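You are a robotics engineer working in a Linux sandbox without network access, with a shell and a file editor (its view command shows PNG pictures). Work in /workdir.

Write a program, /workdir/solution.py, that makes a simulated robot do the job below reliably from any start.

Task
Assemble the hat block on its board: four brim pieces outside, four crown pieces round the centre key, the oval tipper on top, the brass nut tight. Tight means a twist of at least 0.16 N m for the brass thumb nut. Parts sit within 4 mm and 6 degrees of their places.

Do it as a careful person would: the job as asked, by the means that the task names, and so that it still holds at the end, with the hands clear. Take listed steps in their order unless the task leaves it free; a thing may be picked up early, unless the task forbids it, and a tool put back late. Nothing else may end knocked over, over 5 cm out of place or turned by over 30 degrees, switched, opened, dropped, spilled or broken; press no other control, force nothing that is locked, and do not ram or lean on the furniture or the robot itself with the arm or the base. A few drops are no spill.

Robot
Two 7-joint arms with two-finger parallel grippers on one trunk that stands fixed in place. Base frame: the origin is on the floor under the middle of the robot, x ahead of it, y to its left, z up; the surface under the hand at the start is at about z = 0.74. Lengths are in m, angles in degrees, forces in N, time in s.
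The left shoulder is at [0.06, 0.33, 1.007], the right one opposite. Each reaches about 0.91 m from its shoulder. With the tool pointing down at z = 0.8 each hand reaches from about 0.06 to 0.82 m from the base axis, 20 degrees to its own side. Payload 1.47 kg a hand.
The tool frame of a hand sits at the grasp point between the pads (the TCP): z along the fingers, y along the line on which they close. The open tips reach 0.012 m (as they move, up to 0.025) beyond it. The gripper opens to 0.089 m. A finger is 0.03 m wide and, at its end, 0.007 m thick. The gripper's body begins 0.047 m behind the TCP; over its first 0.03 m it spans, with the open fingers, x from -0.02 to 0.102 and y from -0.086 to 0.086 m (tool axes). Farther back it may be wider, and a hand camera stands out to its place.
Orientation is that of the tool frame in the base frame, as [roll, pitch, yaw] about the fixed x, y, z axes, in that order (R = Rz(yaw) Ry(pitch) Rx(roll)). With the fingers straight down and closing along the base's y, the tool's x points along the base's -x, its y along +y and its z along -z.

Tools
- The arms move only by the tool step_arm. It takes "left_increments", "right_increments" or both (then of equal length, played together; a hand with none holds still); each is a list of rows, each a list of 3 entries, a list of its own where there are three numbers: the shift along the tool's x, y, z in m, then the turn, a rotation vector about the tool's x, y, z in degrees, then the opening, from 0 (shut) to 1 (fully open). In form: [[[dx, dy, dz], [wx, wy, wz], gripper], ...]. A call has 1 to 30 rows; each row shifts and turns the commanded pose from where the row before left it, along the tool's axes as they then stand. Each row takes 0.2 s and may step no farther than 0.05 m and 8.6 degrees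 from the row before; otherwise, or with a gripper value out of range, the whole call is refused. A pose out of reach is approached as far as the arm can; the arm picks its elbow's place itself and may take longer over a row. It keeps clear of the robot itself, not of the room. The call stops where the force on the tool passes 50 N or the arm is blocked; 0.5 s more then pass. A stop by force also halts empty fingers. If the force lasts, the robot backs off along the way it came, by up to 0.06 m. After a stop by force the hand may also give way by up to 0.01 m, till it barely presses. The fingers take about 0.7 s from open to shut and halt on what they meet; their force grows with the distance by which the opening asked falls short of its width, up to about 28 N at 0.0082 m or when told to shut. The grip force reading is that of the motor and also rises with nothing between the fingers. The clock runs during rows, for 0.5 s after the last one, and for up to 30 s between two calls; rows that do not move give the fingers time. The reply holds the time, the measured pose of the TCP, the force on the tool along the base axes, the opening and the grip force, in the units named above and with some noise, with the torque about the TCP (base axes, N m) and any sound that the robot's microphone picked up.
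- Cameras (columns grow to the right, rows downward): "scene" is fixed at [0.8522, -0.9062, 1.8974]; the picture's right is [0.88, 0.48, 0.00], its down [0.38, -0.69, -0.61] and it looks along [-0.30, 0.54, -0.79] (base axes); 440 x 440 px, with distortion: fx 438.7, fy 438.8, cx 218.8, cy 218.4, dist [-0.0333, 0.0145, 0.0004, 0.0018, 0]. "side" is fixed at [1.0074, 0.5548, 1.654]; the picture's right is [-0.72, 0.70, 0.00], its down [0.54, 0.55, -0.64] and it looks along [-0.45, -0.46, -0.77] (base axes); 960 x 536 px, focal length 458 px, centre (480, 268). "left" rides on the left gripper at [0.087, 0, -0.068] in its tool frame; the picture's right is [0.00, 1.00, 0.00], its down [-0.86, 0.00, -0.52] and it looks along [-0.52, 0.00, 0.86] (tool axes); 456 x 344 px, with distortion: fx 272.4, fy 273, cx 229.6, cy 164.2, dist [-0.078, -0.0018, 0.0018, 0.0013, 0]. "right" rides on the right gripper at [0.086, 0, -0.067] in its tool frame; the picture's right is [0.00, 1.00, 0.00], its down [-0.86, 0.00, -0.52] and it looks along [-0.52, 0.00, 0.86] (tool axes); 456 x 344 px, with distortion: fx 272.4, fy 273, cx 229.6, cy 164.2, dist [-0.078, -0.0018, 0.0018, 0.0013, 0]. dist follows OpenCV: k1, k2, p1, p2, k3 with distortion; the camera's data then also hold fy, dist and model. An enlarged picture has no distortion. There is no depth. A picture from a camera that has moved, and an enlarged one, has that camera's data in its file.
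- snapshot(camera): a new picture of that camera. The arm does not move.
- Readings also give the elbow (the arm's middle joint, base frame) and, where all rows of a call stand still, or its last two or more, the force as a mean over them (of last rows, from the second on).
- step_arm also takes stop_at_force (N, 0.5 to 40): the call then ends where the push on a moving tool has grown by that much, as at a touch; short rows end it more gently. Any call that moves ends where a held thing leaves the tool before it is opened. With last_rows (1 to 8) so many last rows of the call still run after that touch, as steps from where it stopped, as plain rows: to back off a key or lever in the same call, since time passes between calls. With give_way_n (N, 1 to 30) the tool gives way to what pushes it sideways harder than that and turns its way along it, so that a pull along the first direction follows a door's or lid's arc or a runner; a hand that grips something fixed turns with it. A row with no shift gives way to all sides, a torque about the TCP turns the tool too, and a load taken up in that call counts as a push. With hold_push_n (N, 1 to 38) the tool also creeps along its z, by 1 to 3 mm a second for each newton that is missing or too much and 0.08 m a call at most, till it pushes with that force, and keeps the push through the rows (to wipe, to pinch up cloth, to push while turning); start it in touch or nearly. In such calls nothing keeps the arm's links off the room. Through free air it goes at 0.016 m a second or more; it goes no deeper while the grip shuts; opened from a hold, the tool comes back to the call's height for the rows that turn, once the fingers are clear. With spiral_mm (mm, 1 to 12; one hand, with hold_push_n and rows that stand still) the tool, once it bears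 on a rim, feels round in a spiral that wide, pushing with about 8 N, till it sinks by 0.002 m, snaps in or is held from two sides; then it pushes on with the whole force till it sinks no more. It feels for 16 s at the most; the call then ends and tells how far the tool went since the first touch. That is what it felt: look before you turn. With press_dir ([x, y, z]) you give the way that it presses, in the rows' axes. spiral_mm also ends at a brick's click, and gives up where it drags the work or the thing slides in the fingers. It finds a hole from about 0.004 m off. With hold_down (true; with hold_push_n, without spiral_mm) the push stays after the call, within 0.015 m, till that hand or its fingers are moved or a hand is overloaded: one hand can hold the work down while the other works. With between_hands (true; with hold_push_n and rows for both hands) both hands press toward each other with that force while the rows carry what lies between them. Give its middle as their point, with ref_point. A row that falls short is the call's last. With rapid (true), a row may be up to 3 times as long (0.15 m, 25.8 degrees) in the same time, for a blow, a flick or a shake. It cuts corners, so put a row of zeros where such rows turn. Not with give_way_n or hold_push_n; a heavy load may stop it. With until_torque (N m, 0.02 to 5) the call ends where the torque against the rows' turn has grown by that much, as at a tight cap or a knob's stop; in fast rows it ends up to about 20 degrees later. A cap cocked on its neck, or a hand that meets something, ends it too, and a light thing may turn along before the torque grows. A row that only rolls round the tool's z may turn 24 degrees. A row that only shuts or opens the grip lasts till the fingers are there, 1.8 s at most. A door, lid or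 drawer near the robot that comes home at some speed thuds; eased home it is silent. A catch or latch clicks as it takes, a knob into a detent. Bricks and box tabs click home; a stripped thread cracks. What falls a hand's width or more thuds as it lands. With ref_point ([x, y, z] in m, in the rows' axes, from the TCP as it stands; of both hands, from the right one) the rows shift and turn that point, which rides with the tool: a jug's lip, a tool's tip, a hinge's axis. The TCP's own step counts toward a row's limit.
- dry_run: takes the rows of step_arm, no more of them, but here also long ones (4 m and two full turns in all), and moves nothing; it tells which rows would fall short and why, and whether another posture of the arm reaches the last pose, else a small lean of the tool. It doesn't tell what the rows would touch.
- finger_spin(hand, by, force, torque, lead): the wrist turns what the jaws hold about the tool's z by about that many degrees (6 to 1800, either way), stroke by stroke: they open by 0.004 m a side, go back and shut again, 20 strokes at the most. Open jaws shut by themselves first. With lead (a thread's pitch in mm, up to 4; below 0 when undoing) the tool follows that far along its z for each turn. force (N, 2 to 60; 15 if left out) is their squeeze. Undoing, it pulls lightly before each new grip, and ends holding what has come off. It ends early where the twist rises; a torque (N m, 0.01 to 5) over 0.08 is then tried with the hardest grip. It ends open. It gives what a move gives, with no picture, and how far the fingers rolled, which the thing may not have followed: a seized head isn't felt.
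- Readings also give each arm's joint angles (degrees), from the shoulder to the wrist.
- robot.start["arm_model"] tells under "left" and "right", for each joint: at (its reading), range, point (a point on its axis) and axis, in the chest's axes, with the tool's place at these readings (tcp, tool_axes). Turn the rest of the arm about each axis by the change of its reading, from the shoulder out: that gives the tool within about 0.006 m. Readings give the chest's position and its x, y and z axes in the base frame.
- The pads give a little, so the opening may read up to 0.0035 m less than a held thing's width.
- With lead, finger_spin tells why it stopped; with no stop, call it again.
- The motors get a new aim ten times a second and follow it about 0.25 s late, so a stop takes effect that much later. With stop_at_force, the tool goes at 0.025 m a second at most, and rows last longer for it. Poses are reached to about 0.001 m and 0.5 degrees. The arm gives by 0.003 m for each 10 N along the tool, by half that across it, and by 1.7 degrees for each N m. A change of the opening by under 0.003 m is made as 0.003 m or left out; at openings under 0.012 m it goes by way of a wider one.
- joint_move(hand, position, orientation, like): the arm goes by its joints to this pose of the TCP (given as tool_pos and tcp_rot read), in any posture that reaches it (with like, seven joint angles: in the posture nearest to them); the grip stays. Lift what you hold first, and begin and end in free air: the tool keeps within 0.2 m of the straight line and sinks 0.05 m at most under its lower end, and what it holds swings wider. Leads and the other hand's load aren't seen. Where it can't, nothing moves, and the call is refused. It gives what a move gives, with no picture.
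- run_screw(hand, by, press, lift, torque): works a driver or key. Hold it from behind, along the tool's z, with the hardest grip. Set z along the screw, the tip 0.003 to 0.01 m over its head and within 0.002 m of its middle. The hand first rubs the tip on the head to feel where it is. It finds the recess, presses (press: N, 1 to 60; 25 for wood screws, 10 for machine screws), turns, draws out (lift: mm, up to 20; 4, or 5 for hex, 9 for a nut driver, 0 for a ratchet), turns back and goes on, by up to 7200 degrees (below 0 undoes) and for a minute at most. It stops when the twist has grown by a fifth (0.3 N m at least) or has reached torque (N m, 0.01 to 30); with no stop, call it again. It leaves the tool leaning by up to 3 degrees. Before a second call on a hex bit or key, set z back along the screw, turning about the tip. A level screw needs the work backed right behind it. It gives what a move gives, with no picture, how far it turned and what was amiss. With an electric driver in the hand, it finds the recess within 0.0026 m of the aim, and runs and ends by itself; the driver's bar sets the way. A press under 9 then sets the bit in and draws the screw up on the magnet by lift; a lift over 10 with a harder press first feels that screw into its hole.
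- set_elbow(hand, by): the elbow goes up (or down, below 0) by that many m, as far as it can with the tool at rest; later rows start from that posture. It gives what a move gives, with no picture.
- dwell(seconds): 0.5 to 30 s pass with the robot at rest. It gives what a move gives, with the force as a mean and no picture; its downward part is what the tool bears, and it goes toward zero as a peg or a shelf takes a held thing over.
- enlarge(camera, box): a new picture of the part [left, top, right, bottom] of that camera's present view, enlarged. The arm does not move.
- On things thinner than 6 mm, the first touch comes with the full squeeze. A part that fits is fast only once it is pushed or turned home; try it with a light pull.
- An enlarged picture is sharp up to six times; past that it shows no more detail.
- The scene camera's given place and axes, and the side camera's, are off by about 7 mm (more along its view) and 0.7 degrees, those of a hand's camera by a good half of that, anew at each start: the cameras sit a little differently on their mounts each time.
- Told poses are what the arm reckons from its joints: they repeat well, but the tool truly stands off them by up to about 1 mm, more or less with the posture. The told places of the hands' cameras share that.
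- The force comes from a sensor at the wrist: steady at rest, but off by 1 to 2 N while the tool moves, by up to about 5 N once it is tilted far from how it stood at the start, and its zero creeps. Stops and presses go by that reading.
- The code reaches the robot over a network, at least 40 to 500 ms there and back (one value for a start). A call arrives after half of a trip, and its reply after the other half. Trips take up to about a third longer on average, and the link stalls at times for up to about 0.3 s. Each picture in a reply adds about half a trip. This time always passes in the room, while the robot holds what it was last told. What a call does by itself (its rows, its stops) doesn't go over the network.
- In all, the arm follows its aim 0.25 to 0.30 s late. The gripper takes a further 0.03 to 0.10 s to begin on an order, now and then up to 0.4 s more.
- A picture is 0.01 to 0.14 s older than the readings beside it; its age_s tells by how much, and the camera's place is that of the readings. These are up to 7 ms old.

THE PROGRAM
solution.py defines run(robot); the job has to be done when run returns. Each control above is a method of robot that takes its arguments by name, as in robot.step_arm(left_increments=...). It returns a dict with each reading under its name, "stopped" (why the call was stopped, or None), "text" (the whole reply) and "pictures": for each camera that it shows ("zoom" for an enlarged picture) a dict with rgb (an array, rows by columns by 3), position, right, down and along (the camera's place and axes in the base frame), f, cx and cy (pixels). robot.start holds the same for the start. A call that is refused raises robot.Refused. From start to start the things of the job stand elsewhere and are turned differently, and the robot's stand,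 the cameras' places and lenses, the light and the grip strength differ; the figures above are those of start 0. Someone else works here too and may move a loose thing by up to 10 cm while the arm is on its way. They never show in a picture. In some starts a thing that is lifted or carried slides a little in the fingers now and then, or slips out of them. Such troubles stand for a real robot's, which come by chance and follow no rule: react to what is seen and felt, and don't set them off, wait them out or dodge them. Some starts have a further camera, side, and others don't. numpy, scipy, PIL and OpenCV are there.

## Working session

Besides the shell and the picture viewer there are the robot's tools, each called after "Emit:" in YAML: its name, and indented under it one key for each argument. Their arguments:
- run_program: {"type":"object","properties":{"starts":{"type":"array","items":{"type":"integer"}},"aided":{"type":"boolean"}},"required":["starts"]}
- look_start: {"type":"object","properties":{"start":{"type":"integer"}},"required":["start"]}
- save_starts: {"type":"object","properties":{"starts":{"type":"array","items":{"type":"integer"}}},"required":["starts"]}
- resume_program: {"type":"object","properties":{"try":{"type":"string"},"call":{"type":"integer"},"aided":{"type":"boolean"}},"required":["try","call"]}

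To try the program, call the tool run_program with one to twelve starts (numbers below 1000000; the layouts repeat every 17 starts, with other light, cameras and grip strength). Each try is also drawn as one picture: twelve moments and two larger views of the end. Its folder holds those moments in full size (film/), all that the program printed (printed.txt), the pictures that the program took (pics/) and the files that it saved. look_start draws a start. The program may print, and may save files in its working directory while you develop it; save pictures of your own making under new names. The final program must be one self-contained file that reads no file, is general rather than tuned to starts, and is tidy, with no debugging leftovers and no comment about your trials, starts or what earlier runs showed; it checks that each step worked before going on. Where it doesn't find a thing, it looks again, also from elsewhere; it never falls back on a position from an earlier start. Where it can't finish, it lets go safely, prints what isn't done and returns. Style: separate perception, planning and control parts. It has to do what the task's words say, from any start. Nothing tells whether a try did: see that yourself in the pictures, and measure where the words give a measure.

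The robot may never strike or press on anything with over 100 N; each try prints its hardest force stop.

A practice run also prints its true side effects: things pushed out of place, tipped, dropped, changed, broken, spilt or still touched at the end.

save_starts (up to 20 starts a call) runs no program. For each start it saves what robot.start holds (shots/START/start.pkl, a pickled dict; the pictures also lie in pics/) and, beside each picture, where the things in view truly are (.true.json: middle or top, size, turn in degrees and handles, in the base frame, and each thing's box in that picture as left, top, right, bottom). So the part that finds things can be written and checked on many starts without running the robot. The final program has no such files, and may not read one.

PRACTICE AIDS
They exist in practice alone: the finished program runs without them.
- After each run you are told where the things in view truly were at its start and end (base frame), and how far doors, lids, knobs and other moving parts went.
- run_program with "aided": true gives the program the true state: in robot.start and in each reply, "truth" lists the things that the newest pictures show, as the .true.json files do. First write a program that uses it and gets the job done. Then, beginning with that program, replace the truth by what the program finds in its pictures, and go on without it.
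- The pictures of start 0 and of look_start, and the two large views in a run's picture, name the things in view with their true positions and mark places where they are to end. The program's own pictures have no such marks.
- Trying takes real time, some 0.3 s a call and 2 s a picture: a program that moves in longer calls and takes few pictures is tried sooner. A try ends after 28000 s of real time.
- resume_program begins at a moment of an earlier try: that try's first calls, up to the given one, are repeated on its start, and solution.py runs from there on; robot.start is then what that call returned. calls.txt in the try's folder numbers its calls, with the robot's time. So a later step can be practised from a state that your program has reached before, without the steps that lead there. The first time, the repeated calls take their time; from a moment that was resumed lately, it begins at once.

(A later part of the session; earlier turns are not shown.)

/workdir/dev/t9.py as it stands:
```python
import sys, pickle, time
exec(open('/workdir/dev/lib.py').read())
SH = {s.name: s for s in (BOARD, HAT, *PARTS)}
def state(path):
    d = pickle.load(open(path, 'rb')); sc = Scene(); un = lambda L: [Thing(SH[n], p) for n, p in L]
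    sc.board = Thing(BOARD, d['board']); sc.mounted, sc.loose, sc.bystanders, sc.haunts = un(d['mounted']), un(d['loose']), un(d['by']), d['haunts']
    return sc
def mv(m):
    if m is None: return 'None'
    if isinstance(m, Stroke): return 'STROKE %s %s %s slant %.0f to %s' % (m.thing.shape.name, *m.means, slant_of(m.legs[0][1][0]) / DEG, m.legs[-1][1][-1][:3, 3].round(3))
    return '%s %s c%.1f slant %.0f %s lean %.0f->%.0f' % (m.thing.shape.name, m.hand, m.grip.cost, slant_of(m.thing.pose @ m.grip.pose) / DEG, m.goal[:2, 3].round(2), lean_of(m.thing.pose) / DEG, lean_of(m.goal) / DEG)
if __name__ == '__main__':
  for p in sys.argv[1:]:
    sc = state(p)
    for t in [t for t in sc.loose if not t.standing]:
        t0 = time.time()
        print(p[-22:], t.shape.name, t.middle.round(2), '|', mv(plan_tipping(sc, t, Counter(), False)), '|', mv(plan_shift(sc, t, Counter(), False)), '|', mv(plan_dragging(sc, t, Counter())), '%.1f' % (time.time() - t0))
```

```bash
cd /workdir && wc -l src/*.py && cat src/0_head.py src/1_geometry.py
```

```text
    35 src/0_head.py
   383 src/1_geometry.py
   826 src/2_perception.py
   587 src/3_planning.py
   227 src/4_control.py
   417 src/5_job.py
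  2475 total
"""Assembles the hat block: brim pieces, crown pieces, centre key, tipper and thumb nut.

The file has five parts: geometry (models of the things and of the gripper), perception
(finding and measuring them in pictures), planning (grips, paths and viewpoints), control
(moving the arms) and the job itself. Lengths are in metres and poses are 4x4 matrices.
"""
import copy
import itertools
from collections import Counter
from functools import cached_property, lru_cache, partial

import cv2
import numpy as np
from scipy.ndimage import gaussian_filter1d, uniform_filter
from scipy.spatial import ConvexHull
from scipy.spatial.transform import Rotation

MM = 0.001
DEG = np.pi / 180
UP = np.array([0.0, 0.0, 1.0])
HANDS = ("left", "right")
TABLE_Z = 0.74


class Trouble(Exception):
    """A step did not work; the scene has to be looked at again before going on."""


class Touch(Trouble):
    """The hand or its load met something where the way ought to be free."""


class Impasse(Exception):
    """The job cannot be finished."""


# ======================================================================================
# Geometry
# ======================================================================================

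def unit(v):
    return v / np.maximum(np.linalg.norm(v, axis=-1, keepdims=True), 1e-12)


def wrap(angle):
    return (angle + np.pi) % (2 * np.pi) - np.pi


def make_pose(position=(0, 0, 0), turn=(0, 0, 0)):
    """The pose with this position and rotation vector."""
    pose = np.eye(4)
    pose[:3, :3] = cv2.Rodrigues(np.array(turn, float))[0]
    pose[:3, 3] = position
    return pose


def flat_pose(x, y, z, yaw):
    return make_pose((x, y, z), (0, 0, yaw))


def inverse(pose):
    result = np.eye(4)
    result[:3, :3] = pose[:3, :3].T
    result[:3, 3] = -pose[:3, :3].T @ pose[:3, 3]
    return result


def apply(pose, points):
    return np.asarray(points) @ pose[:3, :3].T + pose[:3, 3]


def shifted(pose, shift):
    return make_pose(shift) @ pose


def turned(pose, turn, pivot):
    """The pose turned by a rotation vector (base axes) about a point."""
    return make_pose(pivot, turn) @ make_pose(-np.asarray(pivot)) @ pose


def turn_between(start, end):
    """The rotation vector, in base axes, that turns one pose's axes into the other's."""
    return Rotation.from_matrix(end[:3, :3] @ start[:3, :3].T).as_rotvec()


def trued(pose):
    """The pose with its axes made square again, so that rounding errors do not build up."""
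    return make_pose(pose[:3, 3], turn_between(np.eye(4), pose))


def pose_gap(first, second):
    """The distance and the angle between two poses."""
    return (np.linalg.norm(first[:3, 3] - second[:3, 3]),
            np.linalg.norm(turn_between(first, second)))


def yaw_of(pose):
    return np.arctan2(pose[1, 0], pose[0, 0])


def lean_of(pose):
    return np.arccos(np.clip(pose[2, 2], -1, 1))


def slant_of(tool):
    return np.pi - lean_of(tool)


def squared(pose):
    """The pose turned the shortest way so that one of its axes is upright."""
    axes = np.r_[pose[:3, :3].T, -pose[:3, :3].T]
    nearest = axes[np.argmax(axes[:, 2])]
    return turned(pose, unit(np.cross(nearest, UP)) * np.arccos(min(nearest[2], 1)), pose[:3, 3])


def tool_pose(position, yaw, pitch=0.0, roll=0.0):
    """A downward tool with its camera side towards yaw; pitch swings the fingers that way."""
    return (make_pose(position, (0, 0, yaw)) @ make_pose(turn=(np.pi, 0, 0))
            @ make_pose(turn=(0, pitch, 0)) @ make_pose(turn=(roll, 0, 0)))


def split_turn(pose):
    """A downward tool's yaw, and the rotation vector (tool axes) that tilts it from upright."""
    axis = np.cross(-UP, pose[:3, 2])
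    tilt = make_pose(turn=unit(axis) * np.arctan2(np.linalg.norm(axis), -pose[2, 2]))
    upright = inverse(tilt) @ pose
    return yaw_of(upright), upright[:3, :3].T @ turn_between(np.eye(4), tilt)


def oval(a, b, count=72, span=None, power=2.0):
    """Points on a (super)ellipse, all round or over a span of its parameter."""
    t = np.linspace(*span, count) if span else np.arange(count) * 2 * np.pi / count
    c, s = np.cos(t), np.sin(t)
    return np.c_[a * np.sign(c) * abs(c) ** (2 / power), b * np.sign(s) * abs(s) ** (2 / power)]


def rectangle(a, b):
    return np.array([[a, b], [-a, b], [-a, -b], [a, -b]], float)


def level(outline, z):
    """An outline given in millimetres, as points in metres at that height."""
    return np.c_[outline, np.full(len(outline), z)] * MM


def loft(rings, below=-UP, above=UP):
    """The edges of a surface through closed rings: both ends and both neighbouring normals."""
    here = np.array(rings)
    ahead = np.roll(here, -1, axis=1)
    sides = unit(np.cross(ahead[1:] - here[:-1], here[1:] - ahead[:-1]))
    size = (1,) + here.shape[1:]
    faces = np.concatenate([np.broadcast_to(below, size), sides, np.broadcast_to(above, size)])
    round_edges = np.stack([here, ahead, faces[:-1], faces[1:]], axis=2)
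    up_edges = np.stack([here[:-1], here[1:], sides, np.roll(sides, 1, axis=1)], axis=2)
    return np.r_[round_edges.reshape(-1, 4, 3), up_edges.reshape(-1, 4, 3)]


def split_edges(edges, longest):
    counts = np.ceil(np.linalg.norm(edges[:, 1] - edges[:, 0], axis=1) / longest).astype(int)
    result = np.repeat(edges, counts, axis=0)
    step = (result[:, 1] - result[:, 0]) / np.repeat(counts, counts)[:, None]
    result[:, 0] += step * np.concatenate([np.arange(count) for count in counts])[:, None]
    result[:, 1] = result[:, 0] + step
    return result


class Solid:
    """A union of convex hulls, for clearances and lines of sight."""

    def __init__(self, clouds, spacing=4 * MM):
        hulls = [ConvexHull(np.reshape(cloud, (-1, 3))) for cloud in clouds]
        self.planes = [np.unique(hull.equations.round(6), axis=0) for hull in hulls]
        self.corners = [hull.points[hull.vertices] for hull in hulls]
        self.vertices = np.concatenate(self.corners)
        self.low, self.high = self.vertices.min(axis=0), self.vertices.max(axis=0)
        self.middle = (self.low + self.high) / 2
        self.radius = np.linalg.norm(self.vertices - self.middle, axis=1).max()
        self.skin = self._skin(hulls, spacing)

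    @staticmethod
    def _skin(hulls, spacing):
        points = [hull.points[hull.vertices] for hull in hulls]
        for triangle in (t for hull in hulls for t in hull.points[hull.simplices]):
            count = int(np.ptp(triangle, axis=0).max() / spacing * 1.5) + 1
            i, j = np.triu_indices(count + 1)
            points.append(np.c_[i, j - i, count - j] @ triangle / count)
        points = np.concatenate(points)
        return points[np.unique(np.round(points / spacing), axis=0, return_index=True)[1]]

    def distance(self, points):
        """How far the points are outside at least; negative inside."""
        return np.min([(points @ p[:, :3].T + p[:, 3]).max(axis=1) for p in self.planes], axis=0)

    def hides(self, points, eye, grow):
        """Which points the solid, grown by a margin, hides from the eye."""
        hidden = np.zeros(len(points), bool)
        rays = points - eye
        miss = np.linalg.norm(np.cross(unit(rays), self.middle - eye), axis=1)
        near = np.flatnonzero(miss < self.radius + max(grow, 0))
        for planes in self.planes if len(near) else ():
            speed = rays[near] @ planes[:, :3].T
            speed[speed == 0] = 1e-12
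            crossing = (grow - planes[:, :3] @ eye - planes[:, 3]) / speed
            enters = np.where(speed < 0, crossing, 0).max(axis=1)
            leaves = np.where(speed > 0, crossing, 1).min(axis=1)
            hidden[near] |= np.maximum(enters, 0) < np.minimum(leaves, 1)
        return hidden


class Shape(Solid):
    """A kind of thing. Its frame is at the middle of its underside, turned as on the board."""

    def __init__(self, name, colour, edges, clouds, seat=(0, 0, 0), period=360):
        super().__init__(clouds)
        self.name, self.colour = name, colour
        self.seat, self.period = np.array(seat) * MM, period * DEG
        self.edges = split_edges(edges, 6 * MM)
        start, end, first, second = self.edges.transpose(1, 0, 2)
        self.creased = (first * second).sum(axis=1) < np.cos(35 * DEG)
        self.convex = (np.cross(first, second) * (end - start)).sum(axis=1) < 1e-9

    def facets(self, count):
        """Points spread over the outside, with the normal at each."""
        points = np.random.default_rng(0).permutation(self.skin)
        normals = unit(np.stack([self.distance(points + step) - self.distance(points - step) for step in np.eye(3) * MM], 1))
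        outside = self.distance(points + 2 * MM * normals) > 1.5 * MM
        return points[outside][:count], normals[outside][:count]


FLOOR, LIP_TOP, SPINDLE_TOP = 20.3, 27.3, 154.0
THREAD_START, THREAD_LEAD = 7.7, 1.25
CROWN_PROFILE = ((0, 1.0), (25, 0.998), (50, 0.99), (70, 0.961), (84, 0.901), (94, 0.802), (100, 0.66))
BRIM_INNER, BRIM_WIDTH = np.array([102.6, 86.6]), 49.9


def board_shape():
    def lip(a, b, width):
        profile = ((width, FLOOR), (width, LIP_TOP - 1), (width - 1, LIP_TOP), (1, LIP_TOP),
                   (0, LIP_TOP - 1), (0, FLOOR))
        rings = [level(oval(a + out, b + out, 96), z) for out, z in profile]
        return loft(rings, below=UP)[:96 * len(rings)]

    def rod(*profile):
        return [level(oval(radius, radius, 24), z) for radius, z in profile]

    spindle = rod((4, FLOOR + 8), (4, SPINDLE_TOP - 1), (3, SPINDLE_TOP))
    edges = np.r_[lip(153.55, 137.55, 4.25)[96:], lip(98, 82, 3.55), loft(spindle)[24:]]
    plate = [level(oval(159, 143, 32), z) for z in (0, LIP_TOP)]
    return Shape("board", "dark", edges, [plate, spindle], period=180)


def brim_shape(name, span, seat):
    def rings(count):
        def band(inset, z):
            outer = oval(*(BRIM_INNER + BRIM_WIDTH - inset), count, span)
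            inner = oval(*(BRIM_INNER + inset), count, span)
            return level(np.r_[outer, inner[::-1]] - seat, z)
        return np.array([band(0, 0), band(0, 20), band(3, 23)])

    count = int((span[1] - span[0]) / (14 * DEG)) + 2
    coarse = rings(count)
    clouds = [coarse[:, [i, i + 1, -1 - i, -2 - i]] for i in range(count - 1)]
    return Shape(name, "red", loft(rings(25)), clouds, (*seat, FLOOR))


def crown_shape(name, outline, seat):
    def rings(count):
        return [level(outline(97 * s, 81 * s, count) - seat, z) for z, s in CROWN_PROFILE]
    return Shape(name, "wood", loft(rings(25)), [rings(11)], (*seat, FLOOR))


def long_crown_outline(a, b, count):
    end = np.arcsin(27.5 / b)
    return oval(a, b, count, (end, np.pi - end))


def short_crown_outline(a, b, count):
    end = np.arcsin(27.35 / b)
    return np.r_[oval(a, b, count // 2, (-end, end)), [[30.5, 27.35], [30.5, -27.35]]]


def key_shape():
    body = [level(rectangle(30, 27), z) for z in (0, 100)]
    tenon = [level(rectangle(14.8, 10.8), z) for z in (100, 117)]
    bore = loft([level(oval(4.6, 4.6, 24), z) for z in (117, 110)], below=UP)[:24]
    edges = np.r_[loft(body), loft(tenon, below=UP), bore]
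    return Shape("centre key", "wood", edges, [body, tenon], (0, 0, FLOOR), 180)


def tipper_shape():
    def rings(count):
        profile = ((0, 0), (0, 12.5), (1.8, 17.5), (5.8, 20.9))
        return [level(oval(62 - inset, 26 - inset, count, power=2.66), z) for inset, z in profile]
    slot = loft([level(rectangle(15.6, 11.6), z) for z in (20.9, 0)], below=UP)[:4]
    return Shape("tipper", "red", np.r_[loft(rings(72)), slot], [rings(20)], (0, 0, FLOOR + 100), 180)


def nut_shape():
    def rings(count):
        profile = ((18.9, 5.9), (18.9, 18), (16.2, 20.3))
        return [level(oval(radius, radius, count), z) for radius, z in profile]
    collar, bore = (loft([level(oval(radius, radius, 24), z) for z in (0, 5.9)])[:24] for radius in (15, 4.2))
    return Shape("thumb nut", "brass", np.r_[loft(rings(48)), collar, bore], [[level(oval(15, 15, 16), 0), *rings(16)]],
                 (0, 0, FLOOR + 121), 10)


def hat_shape():
    brim = [level(oval(132, 132, 20), z) for z in (0, 16)]
    crown = [level(oval(97, 97, 20), z) for z in (0, 106)]
    return Shape("hat", "purple", loft(brim), [brim, crown], period=10)


BOARD = board_shape()
LONG_BRIM = brim_shape("long brim piece", (34.02 * DEG, 145.98 * DEG), (0, 100))
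SHORT_BRIM = brim_shape("short brim piece", (-33.48 * DEG, 33.48 * DEG), (120, 0))
SHORT_CROWN = crown_shape("short crown piece", short_crown_outline, (62, 0))
LONG_CROWN = crown_shape("long crown piece", long_crown_outline, (0, 51))
KEY = key_shape()
TIPPER = tipper_shape()
NUT = nut_shape()
HAT = hat_shape()
PARTS = (LONG_BRIM, LONG_BRIM, SHORT_BRIM, SHORT_BRIM, SHORT_CROWN, SHORT_CROWN,
         LONG_CROWN, LONG_CROWN, KEY, TIPPER, NUT)
CROWNS = (SHORT_CROWN, LONG_CROWN)
TALL = (*CROWNS, KEY)
FLAT_SIDED = (SHORT_CROWN, KEY)
ON_SPINDLE = (KEY, TIPPER, NUT)
TURNABLE = (TIPPER, NUT)

FULL_GAP = 0.089
PAD_HALF_WIDTH = 0.015
CAMERA_IN_TOOL = np.array([0.087, 0.0, -0.068])
CAMERA_LEAN = 31.1 * DEG
CAMERA_SIGHT = np.array([-np.sin(CAMERA_LEAN), 0, np.cos(CAMERA_LEAN)])


def tip_reach(gap):
    """How far the fingertips stand beyond the TCP; they swing forward as they shut."""
    return np.sqrt(0.055 ** 2 - (gap / 2 - 0.009) ** 2) - 0.03004


def gripper_solid(gap):
    return _gripper_solid(round(gap / (2 * MM)) * 2)


@lru_cache(maxsize=None)
def _gripper_solid(gap):
    def slab(*points):
        return np.array([(s * x, y, z) for x, y, z in points for s in (1, -1)]) * MM

    pad, tip = gap / 2, tip_reach(gap * MM) / MM
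    bend = (73 + 0.38 * (gap - 55), -53 - 0.2 * (gap - 55))
    pivot = [(7, pad + 31, tip - 56), (7, pad + 22, tip - 66)]
    finger = slab((15.3, pad, tip), (15.3, pad + 7.5, tip), (9.5, pad + 13.5, tip - 9),
                  (15.3, pad, tip - 39), (15.3, pad + 7.5, tip - 39), *pivot)
    inner_link = slab((14.5, pad + 5, tip - 40), (14.5, pad + 16.5, tip - 42), (14.5, 18, -60), (14.5, 32, -60))
    outer_link = slab(*pivot, (7, *bend), (7, 50, -80))
    palm = np.r_[level(oval(19, 47, 16, power=4), -47), level(oval(22, 52.5, 16, power=4), -56),
                 level(oval(37, 50, 16, power=3), -150)]
    wrist = [level(oval(48, 56, 12), z) for z in (-150, -260)]
    box = [level(rectangle(13, 16) - (42, 0), z) for z in (-79, -122)]
    camera = np.r_[level(rectangle(6, 14) + (96, 0), -62), level(rectangle(19, 14) + (91, 0), -75),
                   level(rectangle(19, 14) + (91, 0), -102)]
    stalk = slab((8, 84, -86), (8, 90, -98), (8, 30, -116), (8, 30, -132))[:, [1, 0, 2]]
    jaws = [part * (1, side, 1) for part in (finger, inner_link, outer_link) for side in (1, -1)]
    solid = Solid(jaws + [palm, wrist, box, camera, stalk], spacing=3 * MM)
    solid.skin = solid.skin[solid.skin[:, 2] > -0.125]
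    solid.tips = solid.vertices[solid.vertices[:, 2] > (tip - 1) * MM]
    solid.in_view = solid.corners[:len(jaws) + 1]
    return solid


class Thing:
    """A thing in the scene, at its last measured pose."""

    def __init__(self, shape, pose):
        self.shape, self.pose = shape, pose

    @property
    def middle(self):
        return apply(self.pose, self.shape.middle)

    @property
    def corners(self):
        return apply(self.pose, self.shape.vertices)

    @property
    def skin(self):
        return apply(self.pose, self.shape.skin)

    @property
    def raised(self):
        """How far its lowest point is above the table."""
        return self.corners[:, 2].min() - TABLE_Z

    @property
    def standing(self):
        return lean_of(self.pose) < 4 * DEG and self.middle[2] < TABLE_Z + self.shape.middle[2] + 4 * MM

    def inverted(self):
        return Thing(self.shape, self.pose @ make_pose(self.shape.high[2] * UP, (np.pi, 0, 0)))

    def offset_from(self, pose):
        """How far the thing's middle is from where that pose would have it, and how far it is turned."""
        turns = np.arange(0, 2 * np.pi - 0.01, self.shape.period)
        angle = min(pose_gap(self.pose, pose @ flat_pose(0, 0, 0, turn))[1] for turn in turns)
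        return np.linalg.norm(self.middle - apply(pose, self.shape.middle)), angle

    def distance(self, points, limit=0.03):
        """The least distance of any of the points from the thing, up to a limit."""
        local = apply(inverse(self.pose), points)
        near = ((local > self.shape.low - limit) & (local < self.shape.high + limit)).all(axis=1)
        return min(limit, self.shape.distance(local[near]).min()) if near.any() else limit

    def hides(self, points, eye, grow):
        to_local = inverse(self.pose)
        return self.shape.hides(apply(to_local, points), apply(to_local, eye), grow)
```

```bash
cd /workdir && cat src/5_job.py
```

```text
# ======================================================================================
# The job
# ======================================================================================

class Job:
    """Finds the parts and mounts them one by one, looking again whenever something is amiss."""

    PATIENCE = 16
    NUDGES = np.array([(0, 0, 0), (0, 0, 0), (0.8, 0, 0), (-0.8, 0, 0), (0, 0.8, 0), (0, -0.8, 0)]) * MM

    def __init__(self, robot):
        self.rig, self.scene = Rig(robot), Scene()
        self.arm, self.grip = self.rig.arms["right"], None
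        self.failures = Counter()
        self.rounds = 0
        self.tight = False

    def work(self):
        """Goes on step by step until the nut is tight, taking stock anew after each trouble."""
        self.get_bearings()
        attempts, troubled, checked = Counter(), False, False
        while not self.tight:
            attempts[len(self.scene.mounted)] += 1
            if attempts[len(self.scene.mounted)] > self.PATIENCE:
                raise Impasse("the work does not get any further")
            try:
                if troubled:
                    self.take_stock()
                if troubled or not checked:
                    self.inspect()
                troubled, checked = False, True
                self.advance()
            except Trouble as trouble:
                troubled = True
                print(f"Looking again, because {trouble}.")

    def advance(self):
        """Makes one move towards the finished hat block."""
        shapes = self.unmounted()
        if not shapes:
            self.tighten()
            return
        move = self.plan(shapes[0])
        self.arm = self.rig.arms[move.hand]
        self.failures[move.means] += 1
        if isinstance(move, Stroke):
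            self.nudge(move)
            return
        self.take(move)
        if move.seating:
            self.seat(move.goal)
            self.failures.clear()
        else:
            self.put_down(move.goal)

    def unmounted(self):
        shapes = list(PARTS)
        for thing in self.scene.mounted:
            shapes.remove(thing.shape)
        return shapes

    def finish(self):
        """Leaves the hands empty and clear of the work, and says what is not done."""
        steps = [self.put_aside] * 3 + [partial(self.rig.park, arm) for arm in self.rig.arms.values()]
        for step in steps:
            try:
                step()
            except Trouble as trouble:
                print(f"While clearing away, {trouble}.")
        for shape in self.unmounted():
            print(f"Not done: a {shape.name} is not on the board.")
        print("The hat block is assembled and its nut is tight." if self.tight else "Not done: the nut is not tight.")

    # Looking

    def survey(self):
        views = [view for hand in HANDS for view in self.rig.tour(hand, survey_views(hand, self.rounds))]
        self.rounds += 1
        return views

    def get_bearings(self):
        """Calibrates the hands' cameras on the things on the table and finds those things."""
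        views = self.survey()
        for arm in self.rig.arms.values():
            arm.camera.tint = table_tint([view for view in views if view.camera is arm.camera])
        calibrate(views, guess_things(views, [LONG_BRIM, LONG_CROWN, SHORT_BRIM] * 2), (12, 9, 6, 4, 3, 2))
        self.scene.update(views)
        calibrate(views, self.scene.things, (3, 2, 1.5, 1))
        if set(self.scene.missing()) - {HAT}:
            self.search()

    def look_around(self, point):
        """Looks at the table round a point from three sides. Returns whether the board's place is known."""
        arm = self.arm
        return self.scene.update(self.rig.tour(arm.hand, views_around(arm.hand, point, bool(arm.load))), arm.held())

    def search(self):
        """Looks over the whole table, each time from other places, until the board and the next part are found."""
        scene = self.scene
        for _ in range(3):
            board_known = scene.update(self.survey())
            for hint in scene.hints[:2]:
                if set(scene.missing()) - {HAT}:
                    self.arm = self.rig.arms[nearest_hand(hint)]
                    self.look_around(hint)
            missing = Counter(scene.missing())
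            lacking = [shape for shape in self.unmounted()[:1] if missing[shape] == self.unmounted().count(shape)]
            if board_known and not lacking:
                return
        raise Impasse(f"the {lacking[0].name if board_known else BOARD.name} was not found")

    def take_stock(self):
        """Frees the hand and finds out where everything is now."""
        point = self.arm.pose[:3, 3]
        self.put_aside()
        if not self.look_around(point) or set(self.scene.missing()) - {HAT}:
            self.search()

    def inspect(self, newest=None):
        """Checks from above that the board is where it was and that the parts on it are in their places.

        After a part was put in, it and its like may have shifted; after a trouble, any part may have.
        """
        scene = self.scene
        self.arm.travel(overview(self.arm.hand, scene))
        views = self.arm.look(scene.board.corners, tiles=2)
        shaken = [thing for thing in scene.mounted if thing is newest
                  or newest and {thing.shape, newest.shape} == {LONG_BRIM, SHORT_BRIM}]
        if not scene.measure_assembly(views, turn=0.3 if newest else 1 if scene.mounted else 3, shaken=shaken):
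            raise Trouble("the board is not where it was")
        locked = scene.on_board(TIPPER)
        for thing in scene.mounted:
            if locked and thing.shape not in (TIPPER, NUT):
                continue
            sure = sureness(views, thing, scene.things)
            if sure is not None and sure < 0.7 and thing.shape not in ON_SPINDLE:
                sure = scene.measure_part(views, thing)
            if sure is not None and sure < (0.2 if thing.shape in ON_SPINDLE and thing is not newest else 0.35):
                scene.forget(thing)
                raise Trouble(f"the {thing.shape.name} is not seen in its seat")
            if not (scene.sits_well(thing) if thing is newest else scene.sits_well(thing, 3.8 * MM, 5 * DEG)):
                scene.forget(thing)
                scene.loose.append(thing)
                print(f"The {thing.shape.name} does not sit well.")

    def plan(self, shape):
        if not any(thing.shape is shape for thing in self.scene.loose):
            self.search()
        move = next(filter(None, possible_moves(self.scene, shape, self.failures)), None)
        if not move:
            self.failures.clear()
            self.scene.loose = [thing for thing in self.scene.loose if thing.shape is not shape and thing.standing]
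            raise Trouble(f"no way was found to take the {shape.name}")
        return move

    def look_closely(self, thing, final=False):
        """Measures a part from where the hand stands, and forgets it if it is no longer there."""
        views = self.arm.look()
        sure = self.scene.measure_part(views, thing, spread=0.4 if final else 2.0)
        if final if sure is None else sure < LOOSE_SURE:
            self.scene.forget(thing)
            raise Trouble(f"the {thing.shape.name} is not where it was")
        if final and thing.shape is NUT and self.scene.lies_inverted(views, thing):
            thing.pose = thing.inverted().pose
            raise Trouble("the nut lies the other way up")

    def go_over(self, pose):
        self.arm.travel(pose)
        self.arm.glide(([pose] + rise(self.arm.hand, pose))[-1])

    # Handling

    def take(self, move):
        """Looks at the part from close by, grips it and lifts it."""
        arm, thing, grip = self.arm, move.thing, move.grip
        way_out, self.grip = grip.way_out(thing), grip
        self.go_over(shifted(thing.pose @ grip.pose, way_out))
        self.look_closely(thing)
        arm.set_gap(move.opening)
        arm.descend(shifted(thing.pose @ grip.pose, way_out))
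        self.look_closely(thing, final=True)
        arm.creep(shifted(thing.pose @ grip.pose, way_out - 0.012 * unit(way_out)))
        arm.creep(thing.pose @ grip.pose)
        arm.set_gap(0)
        self.scene.forget(thing)
        if abs(arm.gap + 1.5 * MM - grip.width) > 5 * MM:
            arm.set_gap(move.opening)
            raise Trouble(f"the fingers did not close on the {thing.shape.name} as they should")
        arm.load = Thing(thing.shape, inverse(arm.pose) @ thing.pose)
        arm.glide(shifted(arm.aim, 0.02 * UP))

    def nudge(self, stroke):
        """Tips a fallen part up or drags it, and looks how it lies then."""
        arm, thing, planned = self.arm, stroke.thing, stroke.thing.pose
        self.go_over(stroke.legs[0][1][0])
        self.look_closely(thing)
        arm.set_gap(Stroke.GAP)
        self.scene.forget(thing)
        arm.stroke([(push, [thing.pose @ inverse(planned) @ pose for pose in poses]) for push, poses in stroke.legs])
        self.take_stock()
        self.inspect()

    def check_load(self, views):
        """Measures how the part lies in the fingers. Returns whether it was made out there."""
        held, = self.arm.held()
        if measure_held(views, held, self.arm.pose, self.scene.things) < 0.35:
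            return False
        self.arm.load.pose = inverse(self.arm.pose) @ held.pose
        return True

    def has_slid(self):
        """Looks whether the part has clearly moved in the fingers since it was last measured."""
        load = self.arm.load
        before = load.pose
        self.check_load(self.arm.look())
        if (np.array(load.offset_from(before)) > (2.5 * MM, 3 * DEG)).any():
            return True
        load.pose = before
        return False

    def present_grip(self):
        return Grip(inverse(self.arm.load.pose), self.grip.width)

    def aim(self, goal):
        """Measures the part and the board from where the hand stands. Returns the seat, or None if the board has gone."""
        arm, shape = self.arm, self.arm.load.shape
        views = arm.look(np.r_[Thing(shape, goal).corners, arm.held()[0].corners])
        if not self.check_load(views):
            raise Trouble(f"the {shape.name} is not seen in the fingers")
        if not self.scene.measure_assembly(views, arm.held()):
            return None
        seat = self.nearest_seat(goal)
        if not can_seat(arm.hand, shape, self.present_grip(), seat, self.scene, margin=-1.5 * MM):
            raise Trouble(f"the {shape.name} has to be gripped anew")
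        if shape is TIPPER:
            key = self.scene.on_board(KEY).pose
            seat = flat_pose(*key[:2, 3], seat[2, 3], yaw_of(seat) + wrap(2 * (yaw_of(key) - yaw_of(seat))) / 2)
        return seat

    def nearest_seat(self, goal):
        return min(self.scene.free_seats(self.arm.load.shape), key=lambda seat: sum(pose_gap(seat, goal)))

    def hover(self, goal):
        """Carries the part to just above its seat, following the board if that was moved. Returns the seat."""
        arm, shape = self.arm, self.arm.load.shape
        for _ in range(4):
            try:
                for go in (arm.travel, arm.descend):
                    go(way_in(shape, goal)[0] @ inverse(arm.load.pose))
                    seat = self.aim(goal)
                    if seat is None:
                        goal = self.follow_board(goal)
                        break
                    goal = seat
                else:
                    return goal
            except Touch:
                print(f"The {shape.name} touched something on its way down; lifting it again.")
        raise Trouble(f"the {shape.name} could not be brought over its seat")

    def follow_board(self, goal):
        """Finds the board anew with a part in the hand. Returns where that seat is now."""
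        arm, scene = self.arm, self.scene
        print("The board is not where it was.")
        if not self.look_around(scene.board.middle) or not arm.load:
            raise Trouble("the board is not where it was")
        scene.measure_assembly(arm.look(scene.board.corners, tiles=2), arm.held(), turn=3)
        return self.nearest_seat(goal)

    def seat(self, goal):
        """Lowers the part in the hand into its seat, trying a little to each side if it does not go in."""
        arm, shape = self.arm, self.arm.load.shape
        goal = self.hover(goal)
        for nudge in self.NUDGES:
            top, *way = way_in(shape, goal @ make_pose(nudge))
            ready = shifted(top, -2 * MM * UP) @ inverse(arm.load.pose)
            arm.creep(ready)
            arm.square_up(ready)
            self.lower(way)
            self.check_load(arm.look())
            held, = arm.held()
            heights = held.corners[:, 2] - Thing(shape, way[-1]).corners[:, 2]
            if heights.mean() < 2.5 * MM and heights.max() < 5 * MM:
                place = (goal if shape in ON_SPINDLE else held.pose)[:2, 3]
                self.leave_seated(Thing(shape, flat_pose(*place, way[-1][2, 3] if shape is NUT else goal[2, 3],
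                                                         yaw_of(held.pose))))
                return
            print(f"The {shape.name} did not go in; trying again.")
            arm.glide(arm.toward(top))
            goal = self.aim(goal)
            if goal is None:
                raise Trouble("the board is not where it was")
        raise Trouble(f"the {shape.name} would not go into its seat")

    def lower(self, way):
        """Follows the way in until the part is down. Where it is held up, it feels round for the opening.

        A part that fits closely round another is first pressed harder, in case it only rubs.
        """
        arm, found = self.arm, np.zeros(3)

        def above(pose):
            return arm.held()[0].pose[2, 3] > pose[2, 3] + 1.8 * MM

        for pose in [*way[:-1], shifted(way[-1], -3 * MM * UP)]:
            pose = shifted(pose, found)
            if arm.toward(pose)[2, 3] > arm.pose[2, 3] + 2 * MM or not arm.feel(arm.toward(pose), 1.5 * MM, 4):
                continue
            if not above(way[-1]) or self.has_slid():
                return
            if arm.load.shape in (KEY, TIPPER):
                arm.feel(arm.toward(pose), 1.2 * MM, 9)
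            if above(pose) and above(way[-1]):
                if not arm.wiggle():
                    return
                found += (arm.held()[0].pose - pose)[:3, 3] * (1, 1, 0)

    def leave_seated(self, thing):
        """Lets go of a part in its seat and checks it. The nut is given its first turn instead.

        Crown pieces are first eased out against the lip, which leaves the most room for the key.
        """
        self.scene.mounted.append(thing)
        if thing.shape is NUT:
            self.arm.spin(360)
            return
        if thing.shape in CROWNS:
            outward = thing.pose[:3, :3] @ unit(thing.shape.seat * (1, 1, 0))
            self.arm.feel(shifted(self.arm.aim, 2.6 * MM * outward), 1 * MM, 4)
        self.withdraw(thing, RELEASE_SPARE)
        self.inspect(thing)

    def withdraw(self, thing, spare):
        """Opens the fingers a little and draws them off the part."""
        way_out = self.present_grip().way_out(thing)
        self.arm.let_go(spare)
        self.arm.creep(shifted(self.arm.aim, way_out))

    def put_down(self, place):
        """Sets the part in the hand down on the table."""
        arm, thing = self.arm, Thing(self.arm.load.shape, place)
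        arm.travel(shifted(place @ inverse(arm.load.pose), 0.02 * UP))
        self.check_load(arm.look())
        tool = place @ inverse(arm.load.pose)
        arm.descend(shifted(tool, 0.05 * UP))
        if not arm.feel(shifted(tool, 0.01 * UP)):
            arm.feel(shifted(tool, -0.02 * UP), 1.5 * MM, 4)
        if on_end(thing):
            poses, thing.pose = swivel(arm.aim, arm.held()[0])
            arm.step(poses)
        self.scene.add([thing])
        self.withdraw(thing, 6 * MM)

    def put_aside(self):
        """Puts down what a trouble has left in the hand, if possible where it can be taken anew."""
        arm, scene = self.arm, self.scene
        if arm.load:
            arm.ascend()
            self.check_load(arm.look())
            (held,), grip = arm.held(), self.present_grip()
            handy = (handy_place(scene, arm.hand, grip, stance) for stance in stances(held))
            possible = (place for stance in stances(held) for place in places_to_put(scene, arm.hand, grip, stance))
            roomy = (shifted(resting(held.shape, held.pose), (*spot, 0)) for size in (held.shape.radius, 0.03, 0)
                     for spot in free_places(scene, size, held.middle))
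            self.put_down(next(place for place in itertools.chain(handy, possible, roomy) if place is not None))

    def nut_height(self):
        """Measures how far the nut still has to go down the spindle."""
        nut = self.scene.on_board(NUT)
        height = self.scene.measure_nut(self.arm.look(nut.corners))
        if height is None:
            self.scene.forget(nut)
            raise Trouble("the nut is not on the spindle")
        return height

    def reach_for_nut(self):
        """Sets the open jaws round the nut on the spindle."""
        arm, nut = self.arm, self.scene.on_board(NUT)
        near = np.linalg.norm(arm.pose[:3, 3] - nut.middle) < 0.04
        position = nut.pose[:3, 3] + grips_for(NUT, False)[0].pose[2, 3] * UP
        tool = tool_pose(position, split_turn(arm.pose)[0] if near else heading_of(arm.hand, position))
        if not near:
            arm.travel(tool)
            arm.set_gap(NUT_GAP)
            arm.descend(tool)
        elif pose_gap(arm.pose, tool)[0] > MM:
            arm.creep(tool)

    def tighten(self):
        """Runs the nut down until it is tight, measuring after each spell of turning how far it has come."""
        arm = self.arm
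        self.reach_for_nut()
        for _ in range(6):
            height = self.nut_height()
            self.reach_for_nut()
            if arm.spin(int(np.clip(360 * height / (THREAD_LEAD * MM) + 700, 700, 1300))):
                break
        else:
            raise Trouble("the nut does not get tight")
        if self.nut_height() > 2.5 * MM:
            arm.spin(-720)
            raise Trouble("the nut bound before it was down")
        arm.creep(shifted(arm.aim, 0.04 * UP))
        self.inspect()
        self.tight = True


def run(robot):
    job = Job(robot)
    try:
        job.work()
    except Impasse as impasse:
        print(f"Giving up, because {impasse}.")
    finally:
        job.finish()
```

```bash
cd /workdir && cat dev/build.sh && dev/build.sh debug && tail -5 solution.py && cat dev/sum.sh && cat dev/t11.py
```

```text
#!/bin/sh
# build.sh [debug [state.pkl [hand]]]: concatenates src/ into solution.py
cd /workdir; cat src/*.py > solution.py
[ "$1" = debug ] && { echo "_RESUME, _STOCK = '$2', '$3'" >> solution.py; cat dev/debug.py >> solution.py; }
python3 -c "import solution" && rm -rf __pycache__
    try: _run(_Robot(robot))
    except Exception: _print(traceback.format_exc())
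    finally: pickle.dump(_S['views'], open('views.pkl', 'wb'))
    log('END', _true_rel())
    _print(' ' * 2600)
#!/bin/sh
for r in /workdir/runs/$1*; do echo "== $(basename $r)"; grep -E "SAY|DROPPING|Traceback|Error|FETCH|STROKE|FALLEN|WIGGLE|sound|END" $r/printed.txt | sed 's/ cpu [0-9.]*$//; s/spots.*TRUTH/TRUTH/; s/array//g; s/SAY //' | grep -v "assembled and" | cut -c1-${W:-170}; done
import sys
__name__='x'
exec(open('/workdir/dev/t9.py').read())
for pre in sys.argv[1:]:
  for r in sorted(glob.glob(f'/workdir/runs/{pre}*')):
    for p in sorted(glob.glob(r+'/state*.pkl')):
        sc=state(p)
        if len(sc.mounted)==8:
            out=[]
            for t in sc.mounted[4:]:
                s=min(sc.seats(t.shape),key=lambda s:sum(pose_gap(s,t.pose))); d=inverse(s)@t.pose
                o=unit(t.shape.seat*(1,1,0))
                out.append('%5.1f %5.1f %4.1fd'%(d[:3,3]@o*1e3,d[:3,3]@np.cross(UP,o)*1e3,yaw_of(d)/DEG))
            txt=open(r+'/printed.txt').read(); k=txt[txt.find('PLAN centre key'):txt.find('PLAN tipper')]
            print(r[-12:],' | '.join(out),' wig',k.count('WIGGLE'),'touch',k.count('TOUCH')); break
```

```bash
cd /workdir && cat src/4_control.py
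```

```text
# ======================================================================================
# Control
# ======================================================================================

TIGHTENING_TORQUE = 0.25
NUT_GAP = 0.06


class Arm:
    """One arm with its gripper and its camera."""

    def __init__(self, rig, hand):
        self.rig, self.robot, self.hand = rig, rig.robot, hand
        self.camera = Camera()
        self.opening = min(1.0, self.gap / FULL_GAP)
        self.load = None
        self.aim = self.pose

    @property
    def pose(self):
        turn = Rotation.from_euler("xyz", self.rig.readings[self.hand + "_tcp_rot"], degrees=True)
        return make_pose(self.rig.readings[self.hand + "_tool_pos"], turn.as_rotvec())

    @property
    def gap(self):
        return self.rig.readings[self.hand + "_finger_gap"]

    def downward(self):
        return (-UP @ self.aim[:3, :3]).tolist()

    def held(self):
        """The load as a thing in the base frame, in a list; an empty list without one."""
        return [Thing(self.load.shape, self.pose @ self.load.pose)] if self.load else []

    def call(self, tool, **arguments):
        """Calls one of the robot's tools that move. Returns why it stopped, or None."""
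        try:
            reply = getattr(self.robot, tool)(**arguments)
        except self.robot.Refused as refusal:
            raise Trouble(f"the robot refused a move ({refusal})") from None
        self.rig.readings.update(reply)
        self.aim = self.pose
        stopped = reply["stopped"]
        if self.load and self.gap > 0.012 and "left the tool" in (stopped or ""):
            self.step([self.aim] * 3)
        if self.load and self.gap < 0.012:
            self.load = None
            raise Trouble("the part left the fingers")
        return stopped

    def step(self, poses, **options):
        """Steps through poses. The arm's aim is kept track of, as it is steadier than the pose reached."""
        steps = [inverse(first) @ second for first, second in zip([self.aim, *poses], poses)]
        rows = [[step[:3, 3].tolist(), (turn_between(np.eye(4), step) / DEG).tolist(), self.opening] for step in steps]
        trust = min(1.0, 0.4 + pose_gap(self.aim, poses[-1])[0] / 0.05)
        stopped = self.call("step_arm", **{self.hand + "_increments": rows}, **options)
        distance, angle = pose_gap(self.pose, poses[-1])
        if not stopped and distance < 3 * MM and angle < 0.8 * DEG:
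            self.aim = trued(shifted(poses[-1], trust * (self.pose - poses[-1])[:3, 3]))
        return stopped

    def _rows_needed(self, target, stride, turn):
        path = swing(self.hand, self.aim, target, np.linspace(0, 1, 9))
        distance, angle = np.sum([pose_gap(first, second) for first, second in zip(path, path[1:])], axis=0)
        return max(1, int(np.ceil(max(distance / stride, angle / turn))))

    def glide(self, target):
        """Moves through free air, starting and ending gently."""
        stride, turn = (0.02, 5 * DEG) if self.load else (0.03, 5.3 * DEG)
        legs = (self._rows_needed(target, stride, turn) + 27) // 28
        for end in swing(self.hand, self.aim, target, np.arange(1, legs + 1) / legs):
            shares = np.linspace(0, 1, min(self._rows_needed(end, stride, turn) + 1, 30) + 1)[1:]
            stopped = self.step(swing(self.hand, self.aim, end, shares ** 2 * (3 - 2 * shares)))
            if stopped:
                raise Trouble(f"a move was stopped ({stopped})")
        if pose_gap(self.pose, target)[0] > 0.012:
            raise Trouble("the hand fell short of its aim")

    def feel(self, target, stride=4 * MM, force=5.0):
        """Moves slowly until it gets there or touches something. Returns whether it touched."""
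        legs = (self._rows_needed(target, stride, 2 * DEG) + 28) // 29
        for end in swing(self.hand, self.aim, target, np.arange(1, legs + 1) / legs):
            count = min(self._rows_needed(end, stride, 2 * DEG), 30)
            stopped = self.step(swing(self.hand, self.aim, end, np.arange(1, count + 1) / count), stop_at_force=force)
            if stopped and "force" not in stopped:
                raise Trouble(f"a move was stopped ({stopped})")
            if stopped:
                return True
        return False

    def creep(self, target):
        """Moves slowly through a space that ought to be free."""
        if self.feel(target):
            raise Touch("the hand touched something on its way")
        if pose_gap(self.pose, target)[0] > 6 * MM:
            raise Trouble("the hand fell short of its aim")

    def wiggle(self):
        """Bears down lightly, feels round in a small spiral and straightens up. Returns whether the load sank."""
        before = self.pose
        self.step([self.aim], hold_push_n=7, spiral_mm=3, press_dir=self.downward())
        self.aim = self.pose
        self.feel(turned(self.aim, turn_between(self.aim, before), self.held()[0].pose[:3, 3]))
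        return self.pose[2, 3] < before[2, 3] - 2.5 * MM

    def spin(self, degrees):
        """Turns the nut between the jaws along its thread and opens them. Returns whether it has become tight."""
        self.load = None
        stopped = self.call("finger_spin", hand=self.hand, by=degrees, force=15, torque=TIGHTENING_TORQUE,
                            lead=float(np.copysign(THREAD_LEAD, degrees)))
        self.set_gap(NUT_GAP)
        return "torque" in (stopped or "")

    def square_up(self, target):
        """Turns the tool as exactly as it goes; a small error is shaken off by turning away and back."""
        for _ in range(4):
            miss = turn_between(self.pose, target)
            if np.linalg.norm(miss) < 0.22 * DEG:
                return
            away = turned(target, -unit(miss) * 0.8 * DEG, target[:3, 3])
            self.step([away, away, target], stop_at_force=5)

    def toward(self, goal):
        """The tool's aim, shifted without turning so that the middle of the load's underside is at a goal's."""
        lever = self.pose[:3, :3] @ self.load.pose[:3, 3]
        return shifted(self.aim, goal[:3, 3] - lever - self.aim[:3, 3])

    def jump(self, target):
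        """Goes by the joints from one high pose to another, which also puts the elbow back up."""
        turn = Rotation.from_matrix(target[:3, :3]).as_euler("xyz", degrees=True)
        stopped = self.call("joint_move", hand=self.hand, position=target[:3, 3].tolist(), orientation=turn.tolist(),
                            like=posture(self.hand, target).tolist())
        if stopped:
            raise Trouble(f"a move was stopped ({stopped})")

    def ascend(self):
        """Rises to where the hand and its load pass over everything."""
        for pose in rise(self.hand, self.pose, self.load):
            self.glide(pose)

    def travel(self, target):
        """Goes over everything to a high pose, or to the high pose above a low one. An empty hand opens."""
        self.rig.make_room(self)
        self.ascend()
        above = ([target] + rise(self.hand, target, self.load))[-1]
        if self.load:
            self.glide(above)
            return
        self.opening = 1.0
        try:
            self.glide(pulled_in(self.hand, shifted(self.pose, max(0, 1.0 - self.pose[2, 3]) * UP)))
            self.jump(pulled_in(self.hand, shifted(above, max(0, 1.0 - above[2, 3]) * UP), 0.02))
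        except Trouble:
            self.glide(above)

    def descend(self, target):
        """Comes down from above to a pose near other things."""
        path = rise(self.hand, target, self.load)[::-1]
        for pose in path[:1]:
            self.glide(pose)
        for pose in [*path[1:], target]:
            self.creep(pose)

    def stroke(self, legs):
        """Touches down at the first pose and follows the legs, each with its downward push."""
        start = legs[0][1][0]
        self.descend(shifted(start, 0.012 * UP))
        if not self.feel(shifted(start, -0.012 * UP), 1.5 * MM, 3):
            raise Trouble("the fingertips did not find the part")
        for push, poses in legs:
            sunk = (self.aim - start)[2, 3] * UP
            options = {"hold_push_n": push, "press_dir": self.downward()} if push else {}
            stopped = self.step([shifted(pose, sunk) for pose in poses], **options)
            if stopped:
                raise Trouble(f"a stroke was stopped ({stopped})")
            start = poses[-1]

    def set_gap(self, gap):
        self.opening = float(np.clip(gap / FULL_GAP, 0, 1))
        self.step([self.aim])

    def let_go(self, spare):
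        self.load = None
        self.set_gap(self.gap + 2 * spare + 1.5 * MM)

    def look(self, detail=None, tiles=1, past_load=False):
        """A view from the hand's camera and, for points of detail, enlarged ones of them."""
        screens = [apply(self.pose, cloud) for cloud in gripper_solid(self.gap).in_view]
        screens += [apply(held.pose, cloud) for held in self.held() if past_load for cloud in held.shape.corners]
        whole = View(self.camera, self.robot.snapshot(camera=self.hand)["pictures"][self.hand], screens)
        boxes = [] if detail is None else whole.boxes_round(detail, tiles)
        pictures = [self.robot.enlarge(camera=self.hand, box=box)["pictures"]["zoom"] for box in boxes]
        return [whole] + [View(self.camera, picture, screens) for picture in pictures]


class Rig:
    """The robot: its latest readings and its two arms, of which one works at a time."""

    def __init__(self, robot):
        self.robot, self.readings = robot, dict(robot.start)
        self.arms = {hand: Arm(self, hand) for hand in HANDS}

    def make_room(self, arm):
        for other in self.arms.values():
            if other is not arm:
                self.park(other)

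    def park(self, arm):
        if pose_gap(arm.pose, parking(arm.hand))[0] > 0.03:
            arm.ascend()
            try:
                arm.jump(parking(arm.hand))
            except Trouble:
                arm.glide(parking(arm.hand))

    def tour(self, hand, viewpoints):
        """Pictures from as many of the viewpoints as the hand can get to."""
        arm, views = self.arms[hand], []
        for pose in viewpoints:
            try:
                arm.travel(pose)
            except Trouble as trouble:
                print(f"A viewpoint was left out: {trouble}.")
            views += arm.look(past_load=True)
        return views
```

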